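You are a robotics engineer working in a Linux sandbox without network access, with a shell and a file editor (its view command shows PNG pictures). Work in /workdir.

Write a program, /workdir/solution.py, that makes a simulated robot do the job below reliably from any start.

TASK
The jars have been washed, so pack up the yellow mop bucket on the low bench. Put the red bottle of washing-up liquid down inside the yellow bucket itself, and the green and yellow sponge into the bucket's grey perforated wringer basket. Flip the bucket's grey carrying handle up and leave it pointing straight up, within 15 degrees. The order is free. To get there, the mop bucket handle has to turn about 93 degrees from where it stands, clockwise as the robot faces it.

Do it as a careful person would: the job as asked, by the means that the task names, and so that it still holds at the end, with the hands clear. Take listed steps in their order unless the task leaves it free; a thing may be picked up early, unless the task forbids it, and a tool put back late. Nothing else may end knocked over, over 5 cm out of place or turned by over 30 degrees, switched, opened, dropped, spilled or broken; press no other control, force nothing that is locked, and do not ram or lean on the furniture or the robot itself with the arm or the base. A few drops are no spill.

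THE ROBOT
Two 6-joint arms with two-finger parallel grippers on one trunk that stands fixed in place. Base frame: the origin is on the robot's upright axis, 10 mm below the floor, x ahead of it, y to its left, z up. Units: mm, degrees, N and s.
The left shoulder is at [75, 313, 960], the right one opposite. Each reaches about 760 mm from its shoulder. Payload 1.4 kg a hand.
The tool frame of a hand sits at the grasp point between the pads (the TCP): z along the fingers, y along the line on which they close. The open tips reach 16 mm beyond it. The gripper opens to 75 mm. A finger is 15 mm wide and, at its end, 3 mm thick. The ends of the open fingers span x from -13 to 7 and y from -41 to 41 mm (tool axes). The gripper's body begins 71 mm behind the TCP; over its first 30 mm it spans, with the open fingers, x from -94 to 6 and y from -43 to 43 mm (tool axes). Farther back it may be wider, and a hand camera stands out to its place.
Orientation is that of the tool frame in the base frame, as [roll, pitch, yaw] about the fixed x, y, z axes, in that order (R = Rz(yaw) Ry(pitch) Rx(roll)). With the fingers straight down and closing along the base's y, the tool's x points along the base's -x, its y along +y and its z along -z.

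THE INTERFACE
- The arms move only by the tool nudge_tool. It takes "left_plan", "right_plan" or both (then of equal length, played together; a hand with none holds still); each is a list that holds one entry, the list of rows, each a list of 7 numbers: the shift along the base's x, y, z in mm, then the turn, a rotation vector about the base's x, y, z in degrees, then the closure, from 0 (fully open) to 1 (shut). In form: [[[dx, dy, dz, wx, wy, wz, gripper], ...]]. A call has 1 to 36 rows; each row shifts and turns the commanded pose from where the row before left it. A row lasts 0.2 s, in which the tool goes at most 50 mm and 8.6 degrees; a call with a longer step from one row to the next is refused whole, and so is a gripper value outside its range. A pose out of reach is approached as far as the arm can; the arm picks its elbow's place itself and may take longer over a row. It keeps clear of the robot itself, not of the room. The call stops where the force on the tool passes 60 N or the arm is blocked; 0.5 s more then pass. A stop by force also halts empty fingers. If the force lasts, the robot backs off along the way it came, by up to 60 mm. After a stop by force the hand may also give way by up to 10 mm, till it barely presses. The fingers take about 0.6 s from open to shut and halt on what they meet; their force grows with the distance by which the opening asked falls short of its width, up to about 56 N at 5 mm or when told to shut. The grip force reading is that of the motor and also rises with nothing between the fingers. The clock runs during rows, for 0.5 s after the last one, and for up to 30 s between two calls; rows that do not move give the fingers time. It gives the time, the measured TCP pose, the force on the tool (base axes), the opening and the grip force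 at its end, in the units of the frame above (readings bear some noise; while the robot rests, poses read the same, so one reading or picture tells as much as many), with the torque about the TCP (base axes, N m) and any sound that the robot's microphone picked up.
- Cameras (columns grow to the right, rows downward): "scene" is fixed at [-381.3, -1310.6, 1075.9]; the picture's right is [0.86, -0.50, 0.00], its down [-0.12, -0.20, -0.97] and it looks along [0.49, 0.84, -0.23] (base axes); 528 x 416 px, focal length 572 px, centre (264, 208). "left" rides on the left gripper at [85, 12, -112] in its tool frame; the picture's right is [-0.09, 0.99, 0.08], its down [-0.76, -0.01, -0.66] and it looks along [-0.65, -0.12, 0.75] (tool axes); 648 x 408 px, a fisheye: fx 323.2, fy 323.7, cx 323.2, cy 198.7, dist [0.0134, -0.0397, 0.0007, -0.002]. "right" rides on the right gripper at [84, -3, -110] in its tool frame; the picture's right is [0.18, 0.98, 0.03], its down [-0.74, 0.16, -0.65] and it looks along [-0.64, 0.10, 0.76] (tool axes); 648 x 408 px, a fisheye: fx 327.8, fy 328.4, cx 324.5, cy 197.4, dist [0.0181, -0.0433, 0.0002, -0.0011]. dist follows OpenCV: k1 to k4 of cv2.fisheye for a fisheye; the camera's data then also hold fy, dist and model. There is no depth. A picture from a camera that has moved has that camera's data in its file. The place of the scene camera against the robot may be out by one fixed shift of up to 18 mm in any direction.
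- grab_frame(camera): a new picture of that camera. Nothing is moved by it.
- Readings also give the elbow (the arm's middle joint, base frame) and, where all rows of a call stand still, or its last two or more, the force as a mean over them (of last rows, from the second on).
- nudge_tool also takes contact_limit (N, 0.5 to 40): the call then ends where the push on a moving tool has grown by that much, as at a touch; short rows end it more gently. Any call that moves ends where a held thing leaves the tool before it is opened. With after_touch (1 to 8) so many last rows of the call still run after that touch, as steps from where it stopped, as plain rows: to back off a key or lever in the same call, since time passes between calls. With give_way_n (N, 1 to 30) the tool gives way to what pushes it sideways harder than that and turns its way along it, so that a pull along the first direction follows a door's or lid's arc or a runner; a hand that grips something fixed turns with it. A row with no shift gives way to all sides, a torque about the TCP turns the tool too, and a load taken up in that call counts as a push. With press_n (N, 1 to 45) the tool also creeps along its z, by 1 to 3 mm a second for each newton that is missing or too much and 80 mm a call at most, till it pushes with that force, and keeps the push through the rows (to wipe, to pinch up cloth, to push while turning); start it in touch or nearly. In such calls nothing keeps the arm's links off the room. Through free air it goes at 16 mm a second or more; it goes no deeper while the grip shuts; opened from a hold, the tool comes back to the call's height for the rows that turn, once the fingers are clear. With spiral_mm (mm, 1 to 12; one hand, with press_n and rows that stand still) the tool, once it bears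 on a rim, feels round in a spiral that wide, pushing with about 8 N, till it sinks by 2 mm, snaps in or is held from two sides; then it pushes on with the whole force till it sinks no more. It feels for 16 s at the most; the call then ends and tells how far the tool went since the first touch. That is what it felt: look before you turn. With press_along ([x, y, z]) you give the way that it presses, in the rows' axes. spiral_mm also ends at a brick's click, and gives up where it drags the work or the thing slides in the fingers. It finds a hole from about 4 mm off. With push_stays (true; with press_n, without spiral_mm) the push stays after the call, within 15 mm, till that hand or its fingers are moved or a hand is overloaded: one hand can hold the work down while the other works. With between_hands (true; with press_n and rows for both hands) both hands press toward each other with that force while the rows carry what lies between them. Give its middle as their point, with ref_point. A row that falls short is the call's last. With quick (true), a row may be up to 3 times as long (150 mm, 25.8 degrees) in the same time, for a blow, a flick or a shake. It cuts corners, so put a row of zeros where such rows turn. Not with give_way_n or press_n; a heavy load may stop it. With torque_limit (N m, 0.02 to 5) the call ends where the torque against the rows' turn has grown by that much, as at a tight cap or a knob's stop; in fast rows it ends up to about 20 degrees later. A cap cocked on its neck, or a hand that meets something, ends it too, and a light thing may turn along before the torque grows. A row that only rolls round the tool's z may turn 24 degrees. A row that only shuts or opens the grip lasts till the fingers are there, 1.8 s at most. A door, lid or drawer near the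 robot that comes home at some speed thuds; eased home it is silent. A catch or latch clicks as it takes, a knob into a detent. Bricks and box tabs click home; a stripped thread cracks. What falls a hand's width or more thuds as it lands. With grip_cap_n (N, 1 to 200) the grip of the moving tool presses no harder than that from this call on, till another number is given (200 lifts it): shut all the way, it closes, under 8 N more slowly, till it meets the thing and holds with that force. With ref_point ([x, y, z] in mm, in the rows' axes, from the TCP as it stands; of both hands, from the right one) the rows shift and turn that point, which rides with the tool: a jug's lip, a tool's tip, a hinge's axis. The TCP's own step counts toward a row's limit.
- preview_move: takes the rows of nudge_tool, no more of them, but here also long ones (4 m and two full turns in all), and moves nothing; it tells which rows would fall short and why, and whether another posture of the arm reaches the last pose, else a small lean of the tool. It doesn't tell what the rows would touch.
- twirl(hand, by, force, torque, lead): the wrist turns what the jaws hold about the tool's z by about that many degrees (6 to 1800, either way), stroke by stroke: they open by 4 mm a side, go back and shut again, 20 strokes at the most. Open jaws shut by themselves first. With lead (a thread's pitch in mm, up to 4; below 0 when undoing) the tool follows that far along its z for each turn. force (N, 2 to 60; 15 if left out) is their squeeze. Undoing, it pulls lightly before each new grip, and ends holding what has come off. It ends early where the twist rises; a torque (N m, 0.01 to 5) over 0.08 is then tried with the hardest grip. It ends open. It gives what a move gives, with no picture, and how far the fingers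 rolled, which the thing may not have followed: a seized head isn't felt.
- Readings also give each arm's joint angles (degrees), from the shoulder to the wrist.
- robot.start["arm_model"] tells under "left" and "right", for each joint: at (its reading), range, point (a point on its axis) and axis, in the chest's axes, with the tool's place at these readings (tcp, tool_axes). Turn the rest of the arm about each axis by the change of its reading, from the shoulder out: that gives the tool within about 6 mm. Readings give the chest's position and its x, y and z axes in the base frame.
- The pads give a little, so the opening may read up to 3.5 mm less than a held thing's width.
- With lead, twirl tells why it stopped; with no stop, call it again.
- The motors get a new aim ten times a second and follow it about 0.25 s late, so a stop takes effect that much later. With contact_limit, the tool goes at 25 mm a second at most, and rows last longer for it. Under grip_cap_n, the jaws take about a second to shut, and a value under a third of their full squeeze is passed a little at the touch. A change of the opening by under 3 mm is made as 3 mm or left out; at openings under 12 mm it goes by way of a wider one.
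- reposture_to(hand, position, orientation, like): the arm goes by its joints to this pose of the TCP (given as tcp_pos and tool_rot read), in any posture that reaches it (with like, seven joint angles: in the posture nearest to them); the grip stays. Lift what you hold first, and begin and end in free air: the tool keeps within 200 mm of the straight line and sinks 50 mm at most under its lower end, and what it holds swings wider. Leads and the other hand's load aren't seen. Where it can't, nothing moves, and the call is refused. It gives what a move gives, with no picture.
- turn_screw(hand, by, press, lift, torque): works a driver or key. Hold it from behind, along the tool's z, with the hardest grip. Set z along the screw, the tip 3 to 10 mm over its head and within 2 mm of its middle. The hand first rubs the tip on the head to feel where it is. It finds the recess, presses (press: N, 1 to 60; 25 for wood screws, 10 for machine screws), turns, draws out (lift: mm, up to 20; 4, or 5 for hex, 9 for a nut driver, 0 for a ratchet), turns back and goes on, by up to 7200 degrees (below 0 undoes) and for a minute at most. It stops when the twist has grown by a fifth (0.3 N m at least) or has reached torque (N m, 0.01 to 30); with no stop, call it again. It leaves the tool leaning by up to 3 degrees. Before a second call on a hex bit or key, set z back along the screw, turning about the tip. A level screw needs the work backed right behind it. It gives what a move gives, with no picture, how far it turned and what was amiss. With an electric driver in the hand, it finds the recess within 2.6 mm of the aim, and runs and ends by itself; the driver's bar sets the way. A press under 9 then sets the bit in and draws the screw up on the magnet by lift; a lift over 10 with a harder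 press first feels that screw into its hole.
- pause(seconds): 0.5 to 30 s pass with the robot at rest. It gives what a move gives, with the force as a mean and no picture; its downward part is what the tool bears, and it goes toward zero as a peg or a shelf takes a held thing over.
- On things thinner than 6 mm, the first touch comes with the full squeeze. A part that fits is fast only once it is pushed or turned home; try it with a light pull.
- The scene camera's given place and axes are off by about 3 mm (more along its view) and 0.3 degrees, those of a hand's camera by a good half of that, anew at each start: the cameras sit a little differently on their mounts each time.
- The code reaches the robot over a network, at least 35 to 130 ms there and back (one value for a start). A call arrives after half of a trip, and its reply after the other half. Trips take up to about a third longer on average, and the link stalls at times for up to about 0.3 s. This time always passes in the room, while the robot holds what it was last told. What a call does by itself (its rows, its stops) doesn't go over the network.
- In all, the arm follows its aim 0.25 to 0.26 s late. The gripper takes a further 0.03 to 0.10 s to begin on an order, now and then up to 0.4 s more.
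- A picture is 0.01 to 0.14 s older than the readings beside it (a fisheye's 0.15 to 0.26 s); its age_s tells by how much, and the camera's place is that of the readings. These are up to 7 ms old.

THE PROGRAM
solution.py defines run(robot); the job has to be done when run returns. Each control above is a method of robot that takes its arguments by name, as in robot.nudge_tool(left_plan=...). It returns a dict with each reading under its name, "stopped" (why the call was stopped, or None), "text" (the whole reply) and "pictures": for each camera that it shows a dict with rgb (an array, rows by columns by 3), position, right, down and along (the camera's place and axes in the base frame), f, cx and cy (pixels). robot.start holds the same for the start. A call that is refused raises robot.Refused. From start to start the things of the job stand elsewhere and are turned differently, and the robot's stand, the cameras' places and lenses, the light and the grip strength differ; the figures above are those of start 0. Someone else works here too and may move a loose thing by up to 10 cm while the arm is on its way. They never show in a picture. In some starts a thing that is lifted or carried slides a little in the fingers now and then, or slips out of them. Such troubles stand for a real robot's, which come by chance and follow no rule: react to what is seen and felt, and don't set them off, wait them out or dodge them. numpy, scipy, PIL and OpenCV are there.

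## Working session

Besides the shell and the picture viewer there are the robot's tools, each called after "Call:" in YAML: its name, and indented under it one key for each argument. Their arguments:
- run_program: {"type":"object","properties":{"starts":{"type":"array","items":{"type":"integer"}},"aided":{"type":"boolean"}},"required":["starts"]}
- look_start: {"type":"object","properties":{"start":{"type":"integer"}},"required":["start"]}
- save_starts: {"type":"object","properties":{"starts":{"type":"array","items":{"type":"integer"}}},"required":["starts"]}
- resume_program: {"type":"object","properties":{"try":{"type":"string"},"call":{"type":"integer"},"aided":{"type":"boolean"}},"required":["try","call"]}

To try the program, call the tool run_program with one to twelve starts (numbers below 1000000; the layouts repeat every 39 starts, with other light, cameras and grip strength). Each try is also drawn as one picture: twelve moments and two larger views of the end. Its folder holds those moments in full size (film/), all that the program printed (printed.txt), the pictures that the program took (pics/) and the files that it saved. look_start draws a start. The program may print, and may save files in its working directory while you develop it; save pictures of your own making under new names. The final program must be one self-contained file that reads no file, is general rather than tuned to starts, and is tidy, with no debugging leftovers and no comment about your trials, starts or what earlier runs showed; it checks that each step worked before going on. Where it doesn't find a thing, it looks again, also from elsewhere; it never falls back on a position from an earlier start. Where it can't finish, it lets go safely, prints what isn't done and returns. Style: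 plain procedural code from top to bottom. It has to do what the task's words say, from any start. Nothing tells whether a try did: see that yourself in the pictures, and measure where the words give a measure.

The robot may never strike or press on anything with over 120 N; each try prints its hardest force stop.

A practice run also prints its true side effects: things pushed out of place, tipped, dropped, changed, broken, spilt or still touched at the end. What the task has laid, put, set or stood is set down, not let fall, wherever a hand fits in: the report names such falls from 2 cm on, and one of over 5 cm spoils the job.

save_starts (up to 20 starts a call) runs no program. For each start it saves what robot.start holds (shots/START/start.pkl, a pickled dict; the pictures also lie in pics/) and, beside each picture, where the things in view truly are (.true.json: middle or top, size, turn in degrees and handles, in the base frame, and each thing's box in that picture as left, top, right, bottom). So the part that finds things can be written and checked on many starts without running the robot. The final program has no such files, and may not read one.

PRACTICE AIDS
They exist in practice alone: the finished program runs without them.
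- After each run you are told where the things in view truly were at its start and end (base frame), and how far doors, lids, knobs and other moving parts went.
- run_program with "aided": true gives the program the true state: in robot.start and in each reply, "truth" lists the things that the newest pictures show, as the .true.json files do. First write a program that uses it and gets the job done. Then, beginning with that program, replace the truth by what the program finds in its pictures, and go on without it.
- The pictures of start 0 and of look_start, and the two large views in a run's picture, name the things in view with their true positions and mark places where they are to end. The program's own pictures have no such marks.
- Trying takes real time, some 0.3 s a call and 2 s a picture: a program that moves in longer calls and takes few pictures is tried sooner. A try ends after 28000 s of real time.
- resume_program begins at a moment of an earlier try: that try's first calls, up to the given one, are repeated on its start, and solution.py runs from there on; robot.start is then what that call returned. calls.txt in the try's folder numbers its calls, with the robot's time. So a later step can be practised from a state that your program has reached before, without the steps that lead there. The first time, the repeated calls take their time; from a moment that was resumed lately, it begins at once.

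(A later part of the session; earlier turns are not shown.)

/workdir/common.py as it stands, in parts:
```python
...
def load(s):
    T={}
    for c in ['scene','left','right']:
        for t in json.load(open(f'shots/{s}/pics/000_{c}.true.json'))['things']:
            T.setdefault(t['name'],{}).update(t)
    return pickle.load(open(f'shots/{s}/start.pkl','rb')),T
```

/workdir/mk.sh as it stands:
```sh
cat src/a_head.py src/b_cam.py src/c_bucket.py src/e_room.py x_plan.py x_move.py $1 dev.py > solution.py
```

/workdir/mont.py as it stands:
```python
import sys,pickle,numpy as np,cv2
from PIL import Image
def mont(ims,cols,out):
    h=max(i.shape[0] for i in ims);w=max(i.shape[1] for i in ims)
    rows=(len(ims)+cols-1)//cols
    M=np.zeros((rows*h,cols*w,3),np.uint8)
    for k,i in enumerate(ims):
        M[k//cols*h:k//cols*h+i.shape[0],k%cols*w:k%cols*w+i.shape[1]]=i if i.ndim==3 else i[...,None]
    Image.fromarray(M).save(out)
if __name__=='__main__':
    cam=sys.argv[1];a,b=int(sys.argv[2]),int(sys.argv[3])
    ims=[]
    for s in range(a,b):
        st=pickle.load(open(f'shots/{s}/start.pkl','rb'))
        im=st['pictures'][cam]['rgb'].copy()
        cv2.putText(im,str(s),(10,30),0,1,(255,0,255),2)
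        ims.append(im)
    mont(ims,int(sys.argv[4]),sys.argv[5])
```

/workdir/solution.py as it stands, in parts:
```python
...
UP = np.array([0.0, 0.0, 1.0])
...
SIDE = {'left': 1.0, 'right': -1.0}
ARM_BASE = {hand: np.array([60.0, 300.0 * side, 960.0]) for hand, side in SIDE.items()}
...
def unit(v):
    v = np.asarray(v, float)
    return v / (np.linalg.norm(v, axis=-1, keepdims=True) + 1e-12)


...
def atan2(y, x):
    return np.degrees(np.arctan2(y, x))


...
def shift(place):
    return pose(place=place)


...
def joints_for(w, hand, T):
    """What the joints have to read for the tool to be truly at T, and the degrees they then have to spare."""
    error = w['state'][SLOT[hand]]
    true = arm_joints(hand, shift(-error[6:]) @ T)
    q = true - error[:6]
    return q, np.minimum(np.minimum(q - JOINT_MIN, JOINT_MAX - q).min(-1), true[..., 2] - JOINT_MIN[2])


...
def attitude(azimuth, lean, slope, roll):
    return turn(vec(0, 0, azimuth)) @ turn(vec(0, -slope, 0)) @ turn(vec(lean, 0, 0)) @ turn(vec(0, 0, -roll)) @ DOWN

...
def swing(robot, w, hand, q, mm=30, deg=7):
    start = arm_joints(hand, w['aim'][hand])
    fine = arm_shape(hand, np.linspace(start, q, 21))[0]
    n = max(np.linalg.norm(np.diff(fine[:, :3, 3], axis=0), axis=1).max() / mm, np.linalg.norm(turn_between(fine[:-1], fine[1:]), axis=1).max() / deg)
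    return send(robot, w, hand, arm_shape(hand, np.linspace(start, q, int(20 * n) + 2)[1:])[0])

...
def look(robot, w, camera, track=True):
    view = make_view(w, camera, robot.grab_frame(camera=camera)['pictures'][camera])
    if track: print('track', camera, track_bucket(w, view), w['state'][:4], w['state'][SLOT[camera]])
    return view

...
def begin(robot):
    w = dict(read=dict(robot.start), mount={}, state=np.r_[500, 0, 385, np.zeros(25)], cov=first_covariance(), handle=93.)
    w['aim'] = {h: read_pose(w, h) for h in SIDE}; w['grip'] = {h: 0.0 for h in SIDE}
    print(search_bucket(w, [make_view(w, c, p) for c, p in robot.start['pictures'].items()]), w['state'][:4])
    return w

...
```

```bash
cd /workdir && for s in 28 2 35; do echo == $s; cat runs/009_start$s/printed.txt | cut -c1-200; done
```

```text
== 28
True [556.9  45.9 387.1 272.4]
right 0 [ -0.2 -27.8  47.4  -5.7  -0.1  -5.    1.9] ramp [ 68.  -19.7] sp 41 g 26 o 45
track right True [557.7  48.  387.1 272.6] [-0.8  0.4 -0.4  0.6 -1.1 -3.5 -0.4 -1.3  1. ]
 t 9.3 lag [2.  2.7 4. ] [ 0.8  0.2 -0.2] at [366.6  30.3 735. ] F [1.0, 0.0, 4.2] w 75.0 0.0
track right True [558.1  48.7 387.2 272.6] [-0.8  0.6 -0.7  0.6 -0.7 -3.6 -0.5 -1.5  0.7]
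 t 11.3 lag [ 0.5 -1.8  3.7] [-0.5  0.1  0.2] at [363.4  33.3 658.4] F [-1.2, -1.4, 3.6] w 75.0 0.1
track right True [558.2  48.4 387.4 272.6] [-0.7  0.6 -0.8  0.6 -0.9 -3.7 -0.6 -1.2  0.4]
 t 13.0 lag [-0.8  1.2  3.9] [-0.1 -0.2 -0.2] at [366.4  38.8 609.6] F [-1.6, -1.7, 3.7] w 75.0 0.1
93 10 now 93.0 [555.0, 48.0, 634.0] t 15.1 lag [-7.2  0.5  2.1] [-0.4  0.1  0.3] at [380.3  37.  608.9] F [-6.0, -2.2, 5.3] w 74.9 0.0
93 0 now 93.0 [564.0, 48.0, 634.0] t 16.5 lag [-7.7 -0.6 -0.1] [-0.5  0.6  0.4] at [389.7  36.3 607.2] F [-4.2, -1.8, 4.0] w 74.9 0.1
93 -8 now 93.0 [571.0, 49.0, 634.0] t 17.7 lag [-8.4 -1.2 -0.9] [-0.6  0.8  0.3] at [397.   36.  606.8] F [-5.2, -3.1, 3.7] w 74.9 0.0
89 -8 now 93.0 [571.0, 49.0, 634.0] t 19.2 lag [-7.2 -1.8 -9. ] [-0.5  0.9  0.3] at [397.6  35.3 608.7] F [0.1, 3.5, -5.7] w 74.9 0.1
85 -8 now 89.8 [571.0, 49.0, 634.0] t 20.6 lag [ -7.7  -2.1 -10.3] [-0.6  1.1  0.4] at [397.4  35.  617.5] F [-0.2, 2.4, -4.9] w 74.9 0.0
81 -8 now 86.4 [571.0, 49.0, 634.0] t 22.0 lag [ -8.2  -2.3 -11.5] [-0.6  1.2  0.6] at [397.8  34.9 626.2] F [-1.2, 2.2, -3.8] w 75.0 0.1
77 -8 now 82.6 [571.0, 49.0, 634.0] t 23.4 lag [ -8.6  -2.5 -11.5] [-0.7  1.2  0.6] at [399.   34.8 636.2] F [-1.7, 0.9, -1.7] w 74.9 0.0
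70 -8 now 76.3 [571.0, 49.0, 634.0] t 25.2 lag [-10.1  -2.9 -12.2] [-1.2  1.4  0.7] at [401.9  34.7 652.5] F [-0.8, 2.6, -2.9] w 75.0 0.1
60 -8 now 67.0 [571.0, 49.0, 634.0] t 27.6 lag [-11.1  -3.4 -12.2] [-1.6  1.7  1. ] at [410.6  34.8 675.7] F [-2.3, 2.5, -2.5] w 74.9 0.1
50 -8 now 58.3 [572.0, 49.0, 634.0] t 29.8 lag [-13.6  -4.1 -13. ] [-1.8  1.7  0.9] at [421.5  34.9 695.9] F [-3.9, -0.1, -1.9] w 75.0 0.1
40 -8 now 47.0 [574.0, 49.0, 634.0] t 32.1 lag [-9.9 -4.5 -8.3] [-1.9  1.   0.1] at [442.2  35.4 718.9] F [-2.9, -0.6, 0.0] w 75.0 0.0
30 -8 now 34.6 [574.0, 49.0, 634.0] t 34.4 lag [-4.9 -2.6 -5.9] [-1.   0.5  0.2] at [467.1  38.4 736.5] F [-4.3, -4.7, 0.8] w 75.0 0.1
20 -8 now 21.4 [574.0, 49.0, 634.0] t 36.8 lag [-0.4  1.9  5.7] [ 0.4 -0.4  0.1] at [493.8  44.2 759.4] F [-0.8, -0.3, 0.1] w 75.0 0.1
10 -8 now 12.2 [574.0, 49.0, 634.0] t 39.0 lag [-1.6  2.3  3. ] [ 0.4 -0.5  0.4] at [516.3  46.  764.1] F [-7.5, -7.0, 2.9] w 75.0 0.1
0 -8 now 2.0 [574.0, 49.0, 634.0] t 41.3 lag [-0.5  2.2  5.6] [ 0.6 -0.7  0.2] at [542.1  47.2 769.6] F [-5.7, -4.4, 1.7] w 75.0 0.1
10 -8 now 2.0 [574.0, 49.0, 634.0] t 43.5 lag [-0.  -4.2 -8.8] [-0.9  1.  -0.2] at [517.7  39.4 752.3] F [3.6, 4.6, -2.9] w 75.0 0.1
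15 30 now 2.0 [574.0, 49.0, 634.0] t 46.5 lag [ 1.5 -0.6 -7.5] [-0.2  0.7  0.1] at [497.4  41.8 787. ] F [4.4, 4.3, -2.4] w 75.0 0.0
{'name': 'mop bucket handle', 'centre': [571.0, 48.0, 727.0], 'handles': [[569.0, 48.0, 777.0]], 'moves': 'turns', 'axis': [0.07, -1.0, 0.0], 'pivot': [574.0, 49.0, 634.0], 'now': 2.0, 'shut_open': [9
calls 43 t 57.3 cpu 4
== 2
True [555.8 112.3 377.5   0.5]
right 0 [-0.3 31.3 45.   1.  -6.3 -2.5 -0.9] ramp [ 68.  -19.6] sp 24 g 27 o 205
track right False [555.8 112.3 377.5   0.5] [-0.6  0.5 -0.4  0.5 -0.9  1.5  0.2  0.1 -1. ]
 t 7.9 lag [-4.4 -0.5  3.4] [-0.6  0.3 -0.2] at [544.4 -82.7 729.1] F [-4.4, -0.8, 2.0] w 75.0 0.1
track right True [556.  114.5 376.8   0. ] [-0.3  0.9 -0.6  0.6 -1.2  2.4 -0.1 -0.5 -0.9]
 t 9.9 lag [-1.6 -0.1  4. ] [-0.6  0.3 -0.2] at [543.9 -79.6 647.8] F [-9.4, -2.0, 6.3] w 75.0 0.0
track right False [556.  114.5 376.8   0. ] [-0.3  0.9 -0.6  0.6 -1.2  2.4 -0.1 -0.5 -0.9]
 t 11.4 lag [2.3 0.  4.5] [ 0.1 -0.1 -0.2] at [549.8 -75.2 599.6] F [3.1, -0.1, -1.5] w 75.0 0.1
93 10 now 93.0 [557.0, 110.0, 626.0] t 13.5 lag [ -0.2 -11.8   2.5] [-0.   0.9 -0.7] at [547.4 -66.9 598.9] F [-6.2, -5.5, 6.9] w 75.0 0.0
93 0 now 93.0 [559.0, 118.0, 626.0] t 14.8 lag [  2.6 -14.4   1.5] [-0.9  0.5 -1.1] at [550.2 -59.4 598.3] F [-4.6, -6.0, 6.4] w 75.0 0.0
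93 -8 now 93.0 [560.0, 125.0, 627.0] t 16.0 lag [  2.5 -14.6   0.4] [-1.2  0.5 -1.2] at [550.1 -51.6 597.5] F [-4.9, -5.7, 3.3] w 75.0 0.0
89 -8 now 93.0 [560.0, 125.0, 626.0] t 17.3 lag [  2.7 -14.3  -9.1] [-1.2  0.5 -1.2] at [550.2 -51.8 598.1] F [6.6, -1.2, -4.9] w 74.8 0.1
85 -8 now 91.6 [559.0, 125.0, 626.0] t 18.6 lag [  1.6 -14.3 -14.3] [-1.8  0.4 -1.5] at [549.1 -51.7 602.9] F [5.5, -1.2, -6.5] w 74.8 0.1
81 -8 now 87.0 [559.0, 126.0, 626.0] t 19.9 lag [  1.6 -15.2 -12.8] [-1.8  0.2 -1.5] at [549.2 -51.6 614.3] F [5.2, -1.7, -4.1] w 75.0 0.1
77 -8 now 84.0 [559.0, 126.0, 626.0] t 21.2 lag [  1.3 -15.9 -14.5] [-1.9  0.3 -1.7] at [548.9 -50.7 622.5] F [6.2, -0.3, -5.3] w 75.0 0.0
70 -8 now 77.4 [558.0, 126.0, 627.0] t 22.9 lag [ -1.1 -16.1 -14.7] [-1.8  1.1 -1.6] at [546.5 -46.5 639.5] F [2.8, -1.6, -5.0] w 75.0 0.0
60 -8 now 69.3 [558.0, 130.0, 628.0] t 25.0 lag [ -1.5 -15.1 -14.5] [-1.4  1.5 -1.2] at [546.2 -35.8 662.8] F [3.6, -1.9, -2.3] w 75.0 0.1
50 -8 now 60.6 [557.0, 132.0, 628.0] t 27.1 lag [ -3.8 -16.4 -14.5] [-1.4  2.  -1.2] at [544.  -23.7 683.9] F [0.1, -4.5, -0.9] w 75.0 0.1
40 -8 now 41.5 [556.0, 128.0, 626.0] t 29.1 lag [-1.7 -7.9 -7.2] [-0.5  1.6 -0.5] at [546.3   1.6 709.5] F [-7.6, -4.5, 3.3] w 75.0 0.1
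30 -8 now 31.4 [556.0, 128.0, 626.0] t 31.2 lag [-1.7 -5.2 -7.6] [-0.1  0.6 -0.2] at [546.6  24.1 724.1] F [3.9, 1.3, -3.6] w 75.0 0.1
20 -8 now 19.2 [556.0, 128.0, 626.0] t 33.3 lag [ 1.4 -1.9  2.9] [ 0.4 -0.5 -0.1] at [550.   49.4 745.9] F [-8.7, -4.7, 3.7] w 75.0 0.0
10 -8 now 8.7 [556.0, 128.0, 626.0] t 35.4 lag [ 2.5 -1.6  6.1] [ 0.3 -0.4 -0.1] at [551.4  73.4 756.4] F [-7.6, -4.4, 1.5] w 75.0 0.1
0 -8 now -1.4 [556.0, 128.0, 626.0] t 37.5 lag [ 2.5 -0.4  6.9] [ 0.5 -0.7 -0.2] at [551.7  99.2 760.3] F [-5.3, -4.0, 1.1] w 75.0 0.1
10 -8 now -1.4 [556.0, 128.0, 626.0] t 39.6 lag [ -3.9  -1.4 -10. ] [-0.9  1.  -0.2] at [544.9  73.6 740.4] F [5.1, 3.7, -2.5] w 75.0 0.0
15 30 now -1.4 [556.0, 128.0, 626.0] t 42.5 lag [ -2.4   0.3 -10.7] [-0.4  0.5 -0. ] at [546.1  53.4 773.2] F [10.9, 5.5, -4.7] w 75.0 0.0
{'name': 'mop bucket handle', 'centre': [556.0, 130.0, 719.0], 'handles': [[556.0, 132.0, 769.0]], 'moves': 'turns', 'axis': [1.0, -0.04, 0.0], 'pivot': [556.0, 128.0, 626.0], 'now': -1.4, 'shut_open'
calls 43 t 53.1 cpu 4
== 35
True [561.5  73.1 384.4  88.3]
right 8 [-58.   45.4  72.6  -7.   -0.1  -1.3   2. ] ramp [68.  37.6] sp 6 g 13 o 137
track right None [561.5  73.1 384.4  88.3] [-1.1  1.2 -1.4  1.9 -1.9  1.5  0.7  0.2 -1. ]
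 t 10.2 lag [ 0.7 -1.1  4.9] [-0.3  0.3 -0.5] at [ 660.6 -134.5  738.6] F [-3.8, 0.1, 4.4] w 74.9 0.1
track right False [561.5  73.1 384.4  88.3] [-1.1  1.2 -1.4  1.9 -1.9  1.5  0.7  0.2 -1. ]
 t 12.2 lag [4.  0.1 6.4] [-0.1 -0.9 -0.4] at [ 664.  -133.3  660. ] F [-10.2, -0.8, 5.4] w 74.9 0.2
track right False [561.5  73.1 384.4  88.3] [-1.1  1.2 -1.4  1.9 -1.9  1.5  0.7  0.2 -1. ]
 t 13.8 lag [ 6.8 -6.6  8.2] [-0.1 -1.2 -0.5] at [ 663.5 -136.1  612. ] F [-10.5, -2.5, 8.8] w 74.9 0.0
93 10 now 93.0 [555.0, 72.0, 633.0] t 16.0 lag [  3.4 -13.6  -6.3] [-0.6  0.1 -1.9] at [ 647.4 -127.3  598.3] F [-6.0, -3.5, 4.2] w 74.9 0.0
93 0 now 93.0 [554.0, 72.0, 633.0] t 17.4 lag [  8.5 -21.5  -5.8] [-0.8 -0.4 -2.9] at [ 646.1 -127.3  599.1] F [8.4, -2.9, -6.3] w 74.9 0.2
93 -8 now 93.0 [551.0, 80.0, 633.0] t 18.7 lag [  7.7 -20.3  -5.9] [-0.8 -0.3 -2.8] at [ 640.4 -119.9  599.2] F [11.7, -2.6, -10.4] w 74.9 0.1
89 -8 now 93.0 [549.0, 83.0, 633.0] t 19.9 lag [  2.9 -18.2 -11.8] [-0.9  0.7 -2.6] at [ 635.9 -117.8  598.7] F [8.2, -2.9, -7.8] w 74.9 0.0
85 -8 now 93.0 [547.0, 84.0, 633.0] t 21.1 lag [ -1.1 -18.3 -16.9] [-1.1  1.6 -2.5] at [ 631.9 -117.8  599. ] F [-0.8, -3.1, 0.1] w 74.9 0.0
81 -8 now 92.4 [547.0, 86.0, 634.0] t 22.3 lag [ -1.  -16.4 -18. ] [-1.1  1.8 -2.4] at [ 631.6 -115.9  603.1] F [11.0, -1.7, -10.7] w 74.9 0.0
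77 -8 now 88.0 [546.0, 86.0, 634.0] t 23.4 lag [ -0.9 -16.5 -18.8] [-1.2  1.9 -2.5] at [ 631.  -116.   607.6] F [8.2, -1.9, -7.3] w 74.9 0.1
70 -8 now 78.8 [546.0, 86.0, 634.0] t 24.8 lag [ -0.3 -16.8 -17.9] [-1.2  1.7 -2.5] at [ 629.5 -116.2  617.5] F [6.9, -1.2, -7.3] w 74.9 0.1
60 -8 now 65.4 [546.0, 85.0, 634.0] t 26.3 lag [  1.1 -16.8 -17.4] [-1.1  1.4 -2.5] at [ 625.9 -116.2  630. ] F [8.8, -1.5, -8.3] w 74.9 0.0
50 -8 now 51.9 [547.0, 85.0, 633.0] t 27.9 lag [  2.1 -16.6 -15.4] [-1.   1.2 -2.7] at [ 619.9 -115.7  643.2] F [6.1, -2.4, -6.5] w 74.9 0.0
40 -8 now 51.6 [540.0, 84.0, 633.0] t 29.5 lag [  3.3 -14.7 -14.3] [-1.   0.8 -2.6] at [ 612.3 -113.6  654. ] F [5.9, -2.5, -5.9] w 74.9 0.0
30 -8 now 36.2 [540.0, 84.0, 633.0] t 31.9 lag [  2.7  -8.4 -10.6] [-0.7  0.3 -1.8] at [ 608.1 -104.3  688.7] F [7.0, -1.3, -8.7] w 74.9 0.1
20 -8 now 25.5 [540.0, 84.0, 633.0] t 33.6 lag [ 2.1 -7.  -9.2] [-0.7  0.7 -1.5] at [ 596.  -102.5  696.4] F [5.9, -0.6, -5.2] w 74.9 0.0
10 -8 now 16.0 [540.0, 84.0, 633.0] t 35.2 lag [ 3.5 -5.8 -7.9] [-0.5  0.5 -1.5] at [ 585.  -100.9  701.6] F [5.9, -0.3, -4.6] w 74.9 0.0
0 -8 now 5.3 [540.0, 84.0, 633.0] t 36.8 lag [ 2.6 -4.7 -7.5] [-0.4  0.6 -1.4] at [571.2 -99.4 704. ] F [3.9, 0.1, -3.2] w 74.9 0.0
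10 -8 now 5.3 [540.0, 84.0, 633.0] t 38.4 lag [ 3.5 -0.9  5.6] [ 0.1 -0.6 -0.6] at [585.3 -96.1 715.1] F [-6.3, -2.0, 5.4] w 74.9 0.0
15 30 now 5.3 [540.0, 84.0, 633.0] t 41.4 lag [ -3.8   1.1 -12.3] [-0.   1.3 -0.5] at [ 589.6 -123.3  719.4] F [0.1, 0.8, -2.3] w 74.9 0.1
{'name': 'mop bucket handle', 'centre': [548.0, 83.0, 725.0], 'handles': [[553.0, 82.0, 775.0]], 'moves': 'turns', 'axis': [0.11, 0.99, 0.0], 'pivot': [540.0, 84.0, 633.0], 'now': 5.3, 'shut_open': [9
calls 43 t 52.3 cpu 4
```

```bash
cd /workdir && cat > e6.py <<'E'

def lookout(w, hand, target):
    d = target - ARM_BASE[hand]; az = atan2(d[1], d[0]); r = np.clip(np.hypot(*d[:2]) - 190, 230, 400)
    return joints_for(w, hand, shift([*(ARM_BASE[hand][:2] + r * unit(d[:2])), w['state'][2] + 520]) @ attitude(az, 0, 0, 0))[0]

def run(robot):
    w = begin(robot)
    c = w['state'][:3]; left = np.cross(UP, unit(c * [1, 1, 0]))
    for h in SIDE:
        swing(robot, w, h, lookout(w, h, c + 280 * SIDE[h] * left)); look(robot, w, h)
    look(robot, w, 'scene')
    swing(robot, w, 'right', lookout(w, h, np.array([450, -450, 400.]))); look(robot, w, h)
E
sh mk.sh e6.py; sed -i 's/    if track: print(.track., camera, track_bucket(w, view).*/    if track: print(camera, track_bucket(w, view), end=" ")/' solution.py
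```

```text
(no output)
```

Call:
run_program:
  starts: [0,8,9,10,11,15,20,24,27,29,30,34]
  aided: true

```text
start 0: the program ran to its end; ended at 10 s after 7 calls; force stops 0; side effects: none; picture: runs/010_start0/film.png
truly, at the start (base frame, mm): washing-up liquid middle [571.0, 323.0, 505.0], turned 63.0 degrees; sponge middle [573.0, -179.0, 409.0]; mop bucket top [573.0, 71.0, 550.0], turned 164.0 degrees; mop bucket handle middle [661.0, 142.0, 634.0], turned to 93.0 degrees (shut 93.0, open -93.0)
truly, at the end (base frame, mm): washing-up liquid middle [571.0, 323.0, 505.0], turned 63.0 degrees; sponge middle [573.0, -179.0, 409.0]; mop bucket top [573.0, 71.0, 550.0], turned 164.0 degrees; mop bucket handle middle [661.0, 142.0, 634.0], turned to 93.0 degrees (shut 93.0, open -93.0); jar lid middle [512.0, -636.0, 810.0], turned -102.0 degrees
truly, parts that move: mop bucket handle turns from 93 (shut) to -93 (open) degrees: 93 at the start, 93 to 93 on the way, 93 at the end
True [645.5  48.4 388.9 162.5]
left True right True scene True right True calls 7 t 10.1 cpu 2

start 8: the program ran to its end; ended at 7 s after 7 calls; force stops 0; side effects: none; picture: runs/010_start8/film.png
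truly, at the start (base frame, mm): washing-up liquid middle [466.0, 292.0, 488.0], turned -34.0 degrees; mop bucket top [411.0, -10.0, 379.0], turned -7.0 degrees; sponge middle [534.0, -306.0, 391.0]; mop bucket top [565.0, -30.0, 532.0], turned -7.0 degrees; mop bucket handle middle [489.0, -114.0, 616.0], turned to 93.0 degrees (shut 93.0, open -93.0)
truly, at the end (base frame, mm): washing-up liquid middle [466.0, 292.0, 488.0], turned -34.0 degrees; mop bucket top [411.0, -10.0, 379.0], turned -7.0 degrees; sponge middle [534.0, -306.0, 391.0]; mop bucket top [565.0, -30.0, 532.0], turned -7.0 degrees; mop bucket handle middle [489.0, -114.0, 616.0], turned to 93.0 degrees (shut 93.0, open -93.0); jar lid middle [456.0, -607.0, 792.0], turned -90.0 degrees; earthenware jar middle [456.0, -607.0, 580.0], turned -90.0 degrees
truly, parts that move: mop bucket handle turns from 93 (shut) to -93 (open) degrees: 93 at the start, 93 to 93 on the way, 93 at the end
True [503.3 -24.  374.7  -7.9]
left True right True scene True right True calls 7 t 7.1 cpu 2

start 9: the program ran to its end; ended at 8 s after 7 calls; force stops 0; side effects: none; picture: runs/010_start9/film.png
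truly, at the start (base frame, mm): washing-up liquid middle [468.0, 341.0, 490.0], turned -23.0 degrees; mop bucket top [442.0, 52.0, 381.0], turned 6.0 degrees; sponge middle [528.0, -305.0, 394.0]; mop bucket top [597.0, 67.0, 534.0], turned 6.0 degrees; mop bucket handle middle [542.0, -31.0, 619.0], turned to 93.0 degrees (shut 93.0, open -93.0)
truly, at the end (base frame, mm): washing-up liquid middle [468.0, 341.0, 490.0], turned -23.0 degrees; mop bucket top [442.0, 52.0, 381.0], turned 6.0 degrees; sponge middle [528.0, -305.0, 394.0]; mop bucket top [597.0, 67.0, 534.0], turned 6.0 degrees; mop bucket handle middle [542.0, -31.0, 619.0], turned to 93.0 degrees (shut 93.0, open -93.0); jar lid middle [553.0, -616.0, 794.0], turned -123.0 degrees
truly, parts that move: mop bucket handle turns from 93 (shut) to -93 (open) degrees: 93 at the start, 93 to 93 on the way, 93 at the end
True [531.2  61.  379.9   6. ]
left True right True scene True right True calls 7 t 7.6 cpu 2

start 10: the program ran to its end; ended at 8 s after 7 calls; force stops 0; side effects: none; picture: runs/010_start10/film.png
truly, at the start (base frame, mm): washing-up liquid middle [534.0, 383.0, 496.0], turned 71.0 degrees; mop bucket top [640.0, 171.0, 388.0], turned -169.0 degrees; sponge middle [612.0, -180.0, 400.0]; mop bucket top [487.0, 141.0, 541.0], turned -169.0 degrees; mop bucket handle middle [533.0, 245.0, 625.0], turned to 93.0 degrees (shut 93.0, open -93.0)
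truly, at the end (base frame, mm): washing-up liquid middle [534.0, 383.0, 496.0], turned 71.0 degrees; mop bucket top [640.0, 171.0, 388.0], turned -169.0 degrees; sponge middle [612.0, -180.0, 400.0]; mop bucket top [487.0, 141.0, 541.0], turned -169.0 degrees; mop bucket handle middle [533.0, 245.0, 625.0], turned to 93.0 degrees (shut 93.0, open -93.0); jar lid middle [557.0, -482.0, 801.0], turned -105.0 degrees; earthenware jar middle [557.0, -482.0, 589.0], turned -105.0 degrees
truly, parts that move: mop bucket handle turns from 93 (shut) to -93 (open) degrees: 93 at the start, 93 to 93 on the way, 93 at the end
True [555.  153.8 378.  190.9]
left True right True scene True right True calls 7 t 7.8 cpu 2

start 11: the program ran to its end; ended at 10 s after 7 calls; force stops 0; side effects: none; picture: runs/010_start11/film.png
truly, at the start (base frame, mm): washing-up liquid middle [46.0, 557.0, 487.0], turned -70.0 degrees; sponge middle [585.0, 127.0, 390.0]; mop bucket top [334.0, 334.0, 531.0], turned -123.0 degrees; mop bucket handle middle [291.0, 438.0, 615.0], turned to 93.0 degrees (shut 93.0, open -93.0)
truly, at the end (base frame, mm): washing-up liquid middle [46.0, 557.0, 487.0], turned -70.0 degrees; mop bucket top [418.0, 464.0, 378.0], turned -123.0 degrees; sponge middle [585.0, 127.0, 390.0]; mop bucket top [334.0, 334.0, 531.0], turned -123.0 degrees; mop bucket handle middle [291.0, 438.0, 615.0], turned to 93.0 degrees (shut 93.0, open -93.0)
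truly, parts that move: mop bucket handle turns from 93 (shut) to -93 (open) degrees: 93 at the start, 93 to 93 on the way, 93 at the end
True [368.3 389.4 374.8 236.6]
left True right True scene True right None calls 7 t 10.3 cpu 2

start 15: the program ran to its end; ended at 7 s after 7 calls; force stops 0; side effects: none; picture: runs/010_start15/film.png
truly, at the start (base frame, mm): washing-up liquid middle [528.0, 198.0, 495.0], turned 59.0 degrees; mop bucket top [442.0, -30.0, 387.0], turned -8.0 degrees; sponge middle [451.0, -243.0, 399.0]; mop bucket top [595.0, -52.0, 540.0], turned -8.0 degrees; mop bucket handle middle [517.0, -135.0, 624.0], turned to 93.0 degrees (shut 93.0, open -93.0); jar lid middle [553.0, -550.0, 800.0], turned -46.0 degrees
truly, at the end (base frame, mm): washing-up liquid middle [528.0, 198.0, 495.0], turned 59.0 degrees; mop bucket top [442.0, -30.0, 387.0], turned -8.0 degrees; sponge middle [451.0, -243.0, 399.0]; mop bucket top [595.0, -52.0, 540.0], turned -8.0 degrees; mop bucket handle middle [517.0, -135.0, 624.0], turned to 93.0 degrees (shut 93.0, open -93.0); jar lid middle [553.0, -550.0, 800.0], turned -46.0 degrees
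truly, parts that move: mop bucket handle turns from 93 (shut) to -93 (open) degrees: 93 at the start, 93 to 93 on the way, 93 at the end
True [534.2 -43.4 383.  351.3]
left True right True scene True right True calls 7 t 6.8 cpu 2

start 20: the program ran to its end; ended at 8 s after 7 calls; force stops 0; side effects: none; picture: runs/010_start20/film.png
truly, at the start (base frame, mm): washing-up liquid middle [529.0, 232.0, 487.0], turned -93.0 degrees; sponge middle [412.0, -291.0, 391.0]; mop bucket top [634.0, -14.0, 532.0], turned -12.0 degrees; mop bucket handle middle [552.0, -91.0, 616.0], turned to 93.0 degrees (shut 93.0, open -93.0)
truly, at the end (base frame, mm): washing-up liquid middle [529.0, 232.0, 487.0], turned -93.0 degrees; sponge middle [412.0, -291.0, 391.0]; mop bucket top [634.0, -14.0, 532.0], turned -12.0 degrees; mop bucket handle middle [552.0, -91.0, 616.0], turned to 93.0 degrees (shut 93.0, open -93.0); jar lid middle [502.0, -590.0, 792.0], turned -64.0 degrees; earthenware jar middle [502.0, -590.0, 580.0], turned -64.0 degrees
truly, parts that move: mop bucket handle turns from 93 (shut) to -93 (open) degrees: 93 at the start, 93 to 93 on the way, 93 at the end
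True [572.    1.7 370.2 348.4]
left True right True scene True right True calls 7 t 7.7 cpu 2

start 24: the program ran to its end; ended at 7 s after 7 calls; force stops 0; side effects: none; picture: runs/010_start24/film.png
truly, at the start (base frame, mm): washing-up liquid middle [442.0, 182.0, 487.0], turned 29.0 degrees; mop bucket top [409.0, -84.0, 378.0], turned -4.0 degrees; sponge middle [355.0, -306.0, 391.0]; mop bucket top [564.0, -94.0, 531.0], turned -4.0 degrees; mop bucket handle middle [493.0, -183.0, 616.0], turned to 93.0 degrees (shut 93.0, open -93.0)
truly, at the end (base frame, mm): washing-up liquid middle [442.0, 182.0, 487.0], turned 29.0 degrees; mop bucket top [409.0, -84.0, 378.0], turned -4.0 degrees; sponge middle [355.0, -306.0, 391.0]; mop bucket top [564.0, -94.0, 531.0], turned -4.0 degrees; mop bucket handle middle [493.0, -183.0, 616.0], turned to 93.0 degrees (shut 93.0, open -93.0); jar lid middle [511.0, -600.0, 791.0], turned -115.0 degrees
truly, parts that move: mop bucket handle turns from 93 (shut) to -93 (open) degrees: 93 at the start, 93 to 93 on the way, 93 at the end
True [500.7 -90.2 373.6 355.9]
left True right True scene True right True calls 7 t 7.0 cpu 2

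start 27: the program ran to its end; ended at 7 s after 7 calls; force stops 0; side effects: none; picture: runs/010_start27/film.png
truly, at the start (base frame, mm): washing-up liquid middle [492.0, 355.0, 492.0], turned 129.0 degrees; mop bucket top [555.0, 97.0, 383.0], turned -99.0 degrees; sponge middle [569.0, -263.0, 396.0]; mop bucket top [530.0, -56.0, 536.0], turned -99.0 degrees; mop bucket handle middle [449.0, 23.0, 620.0], turned to 93.0 degrees (shut 93.0, open -93.0)
truly, at the end (base frame, mm): washing-up liquid middle [492.0, 355.0, 492.0], turned 129.0 degrees; mop bucket top [555.0, 97.0, 383.0], turned -99.0 degrees; sponge middle [569.0, -263.0, 396.0]; mop bucket top [530.0, -56.0, 536.0], turned -99.0 degrees; mop bucket handle middle [449.0, 23.0, 620.0], turned to 93.0 degrees (shut 93.0, open -93.0); jar lid middle [554.0, -521.0, 796.0], turned -52.0 degrees; earthenware jar middle [554.0, -521.0, 584.0], turned -52.0 degrees
truly, parts that move: mop bucket handle turns from 93 (shut) to -93 (open) degrees: 93 at the start, 93 to 93 on the way, 93 at the end
True [547.5   4.8 375.8 260. ]
left True right True scene True right True calls 7 t 6.8 cpu 2

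start 29: the program ran to its end; ended at 7 s after 7 calls; force stops 0; side effects: none; picture: runs/010_start29/film.png
truly, at the start (base frame, mm): washing-up liquid middle [501.0, 221.0, 498.0], turned 5.0 degrees; mop bucket top [633.0, 11.0, 390.0], turned -160.0 degrees; sponge middle [608.0, -228.0, 402.0]; mop bucket top [488.0, -42.0, 543.0], turned -160.0 degrees; mop bucket handle middle [517.0, 67.0, 627.0], turned to 93.0 degrees (shut 93.0, open -93.0); mop bucket middle [549.0, -20.0, 531.0], turned -160.0 degrees
truly, at the end (base frame, mm): washing-up liquid middle [501.0, 221.0, 498.0], turned 5.0 degrees; mop bucket top [633.0, 11.0, 390.0], turned -160.0 degrees; sponge middle [608.0, -228.0, 402.0]; mop bucket top [488.0, -42.0, 543.0], turned -160.0 degrees; mop bucket handle middle [517.0, 67.0, 627.0], turned to 93.0 degrees (shut 93.0, open -93.0); jar lid middle [594.0, -549.0, 803.0], turned -26.0 degrees
truly, parts that move: mop bucket handle turns from 93 (shut) to -93 (open) degrees: 93 at the start, 93 to 93 on the way, 93 at the end
True [551.5 -19.  385.3 200.3]
left True right True scene True right True calls 7 t 6.4 cpu 2

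start 30: the program ran to its end; ended at 8 s after 7 calls; force stops 0; side effects: none; picture: runs/010_start30/film.png
truly, at the start (base frame, mm): washing-up liquid middle [460.0, 301.0, 488.0], turned -36.0 degrees; mop bucket top [648.0, 21.0, 379.0], turned -151.0 degrees; sponge middle [387.0, -304.0, 392.0]; mop bucket top [512.0, -55.0, 532.0], turned -151.0 degrees; mop bucket handle middle [524.0, 58.0, 617.0], turned to 93.0 degrees (shut 93.0, open -93.0)
truly, at the end (base frame, mm): washing-up liquid middle [460.0, 301.0, 488.0], turned -36.0 degrees; sponge middle [387.0, -304.0, 392.0]; mop bucket handle middle [524.0, 58.0, 617.0], turned to 93.0 degrees (shut 93.0, open -93.0); jar lid middle [527.0, -585.0, 792.0], turned -131.0 degrees
truly, parts that move: mop bucket handle turns from 93 (shut) to -93 (open) degrees: 93 at the start, 93 to 93 on the way, 93 at the end
True [573.6 -25.6 373.4 209.6]
left True right True scene True right True calls 7 t 7.8 cpu 3

start 34: the program ran to its end; ended at 8 s after 7 calls; force stops 0; side effects: none; picture: runs/010_start34/film.png
truly, at the start (base frame, mm): washing-up liquid middle [365.0, 397.0, 502.0], turned -98.0 degrees; mop bucket top [530.0, -11.0, 394.0], turned 74.0 degrees; sponge middle [472.0, -170.0, 406.0]; mop bucket top [571.0, 138.0, 547.0], turned 74.0 degrees; mop bucket handle middle [643.0, 50.0, 631.0], turned to 93.0 degrees (shut 93.0, open -93.0); jar lid middle [499.0, -450.0, 807.0], turned -83.0 degrees
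truly, at the end (base frame, mm): washing-up liquid middle [365.0, 397.0, 502.0], turned -98.0 degrees; sponge middle [472.0, -170.0, 406.0]; mop bucket top [571.0, 138.0, 547.0], turned 74.0 degrees; mop bucket handle middle [643.0, 50.0, 631.0], turned to 93.0 degrees (shut 93.0, open -93.0); jar lid middle [499.0, -450.0, 807.0], turned -83.0 degrees; earthenware jar middle [499.0, -450.0, 595.0], turned -83.0 degrees
truly, parts that move: mop bucket handle turns from 93 (shut) to -93 (open) degrees: 93 at the start, 93 to 93 on the way, 93 at the end
True [554.9  71.5 388.5  74.3]
left True right True scene True right True calls 7 t 7.5 cpu 2
```

```bash
cd /workdir && python - <<'E'
import pickle,cv2,numpy as np,glob
from mont import mont
ims=[]
for s in [0, 8, 9, 10, 11, 15, 20, 24, 27, 29, 30, 34]:
    L=pickle.load(open(f'runs/010_start{s}/log.pkl','rb'));T=L[-1]['truth']
    print(s,{k:(v.get('centre'),v.get('size')) for k,v in T.items() if 'bucket' not in k and 'wash' not in k})
    im=(255*(L[4]['pic']['rgb']/255.)**0.7).astype(np.uint8);cv2.putText(im,str(s),(10,25),0,.7,(255,0,255),2);ims.append(im)
mont(ims,3,'v/a.png')
E
```

```text
0 {'sponge': ([573.0, -179.0, 409.0], None), 'jar lid': ([512.0, -636.0, 810.0], [295.0, 286.0, 54.0])}
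8 {'sponge': ([534.0, -306.0, 391.0], None), 'jar lid': ([456.0, -607.0, 792.0], [295.0, 286.0, 54.0]), 'earthenware jar': ([456.0, -607.0, 580.0], [356.0, 339.0, 410.0])}
9 {'sponge': ([528.0, -305.0, 394.0], None), 'jar lid': ([553.0, -616.0, 794.0], [295.0, 286.0, 54.0])}
10 {'sponge': ([612.0, -180.0, 400.0], None), 'jar lid': ([557.0, -482.0, 801.0], [295.0, 286.0, 54.0]), 'earthenware jar': ([557.0, -482.0, 589.0], [356.0, 339.0, 410.0])}
11 {'sponge': ([585.0, 127.0, 390.0], None)}
15 {'sponge': ([451.0, -243.0, 399.0], None), 'jar lid': ([553.0, -550.0, 800.0], [295.0, 286.0, 54.0])}
20 {'sponge': ([412.0, -291.0, 391.0], None), 'jar lid': ([502.0, -590.0, 792.0], [295.0, 286.0, 54.0]), 'earthenware jar': ([502.0, -590.0, 580.0], [356.0, 339.0, 410.0])}
24 {'sponge': ([355.0, -306.0, 391.0], None), 'jar lid': ([511.0, -600.0, 791.0], [295.0, 286.0, 54.0])}
27 {'sponge': ([569.0, -263.0, 396.0], None), 'jar lid': ([554.0, -521.0, 796.0], [295.0, 286.0, 54.0]), 'earthenware jar': ([554.0, -521.0, 584.0], [356.0, 339.0, 410.0])}
29 {'sponge': ([608.0, -228.0, 402.0], None), 'jar lid': ([594.0, -549.0, 803.0], [295.0, 286.0, 54.0])}
30 {'sponge': ([387.0, -304.0, 392.0], None), 'jar lid': ([527.0, -585.0, 792.0], [295.0, 286.0, 54.0])}
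34 {'sponge': ([472.0, -170.0, 406.0], None), 'jar lid': ([499.0, -450.0, 807.0], [295.0, 286.0, 54.0]), 'earthenware jar': ([499.0, -450.0, 595.0], [356.0, 339.0, 410.0])}
```

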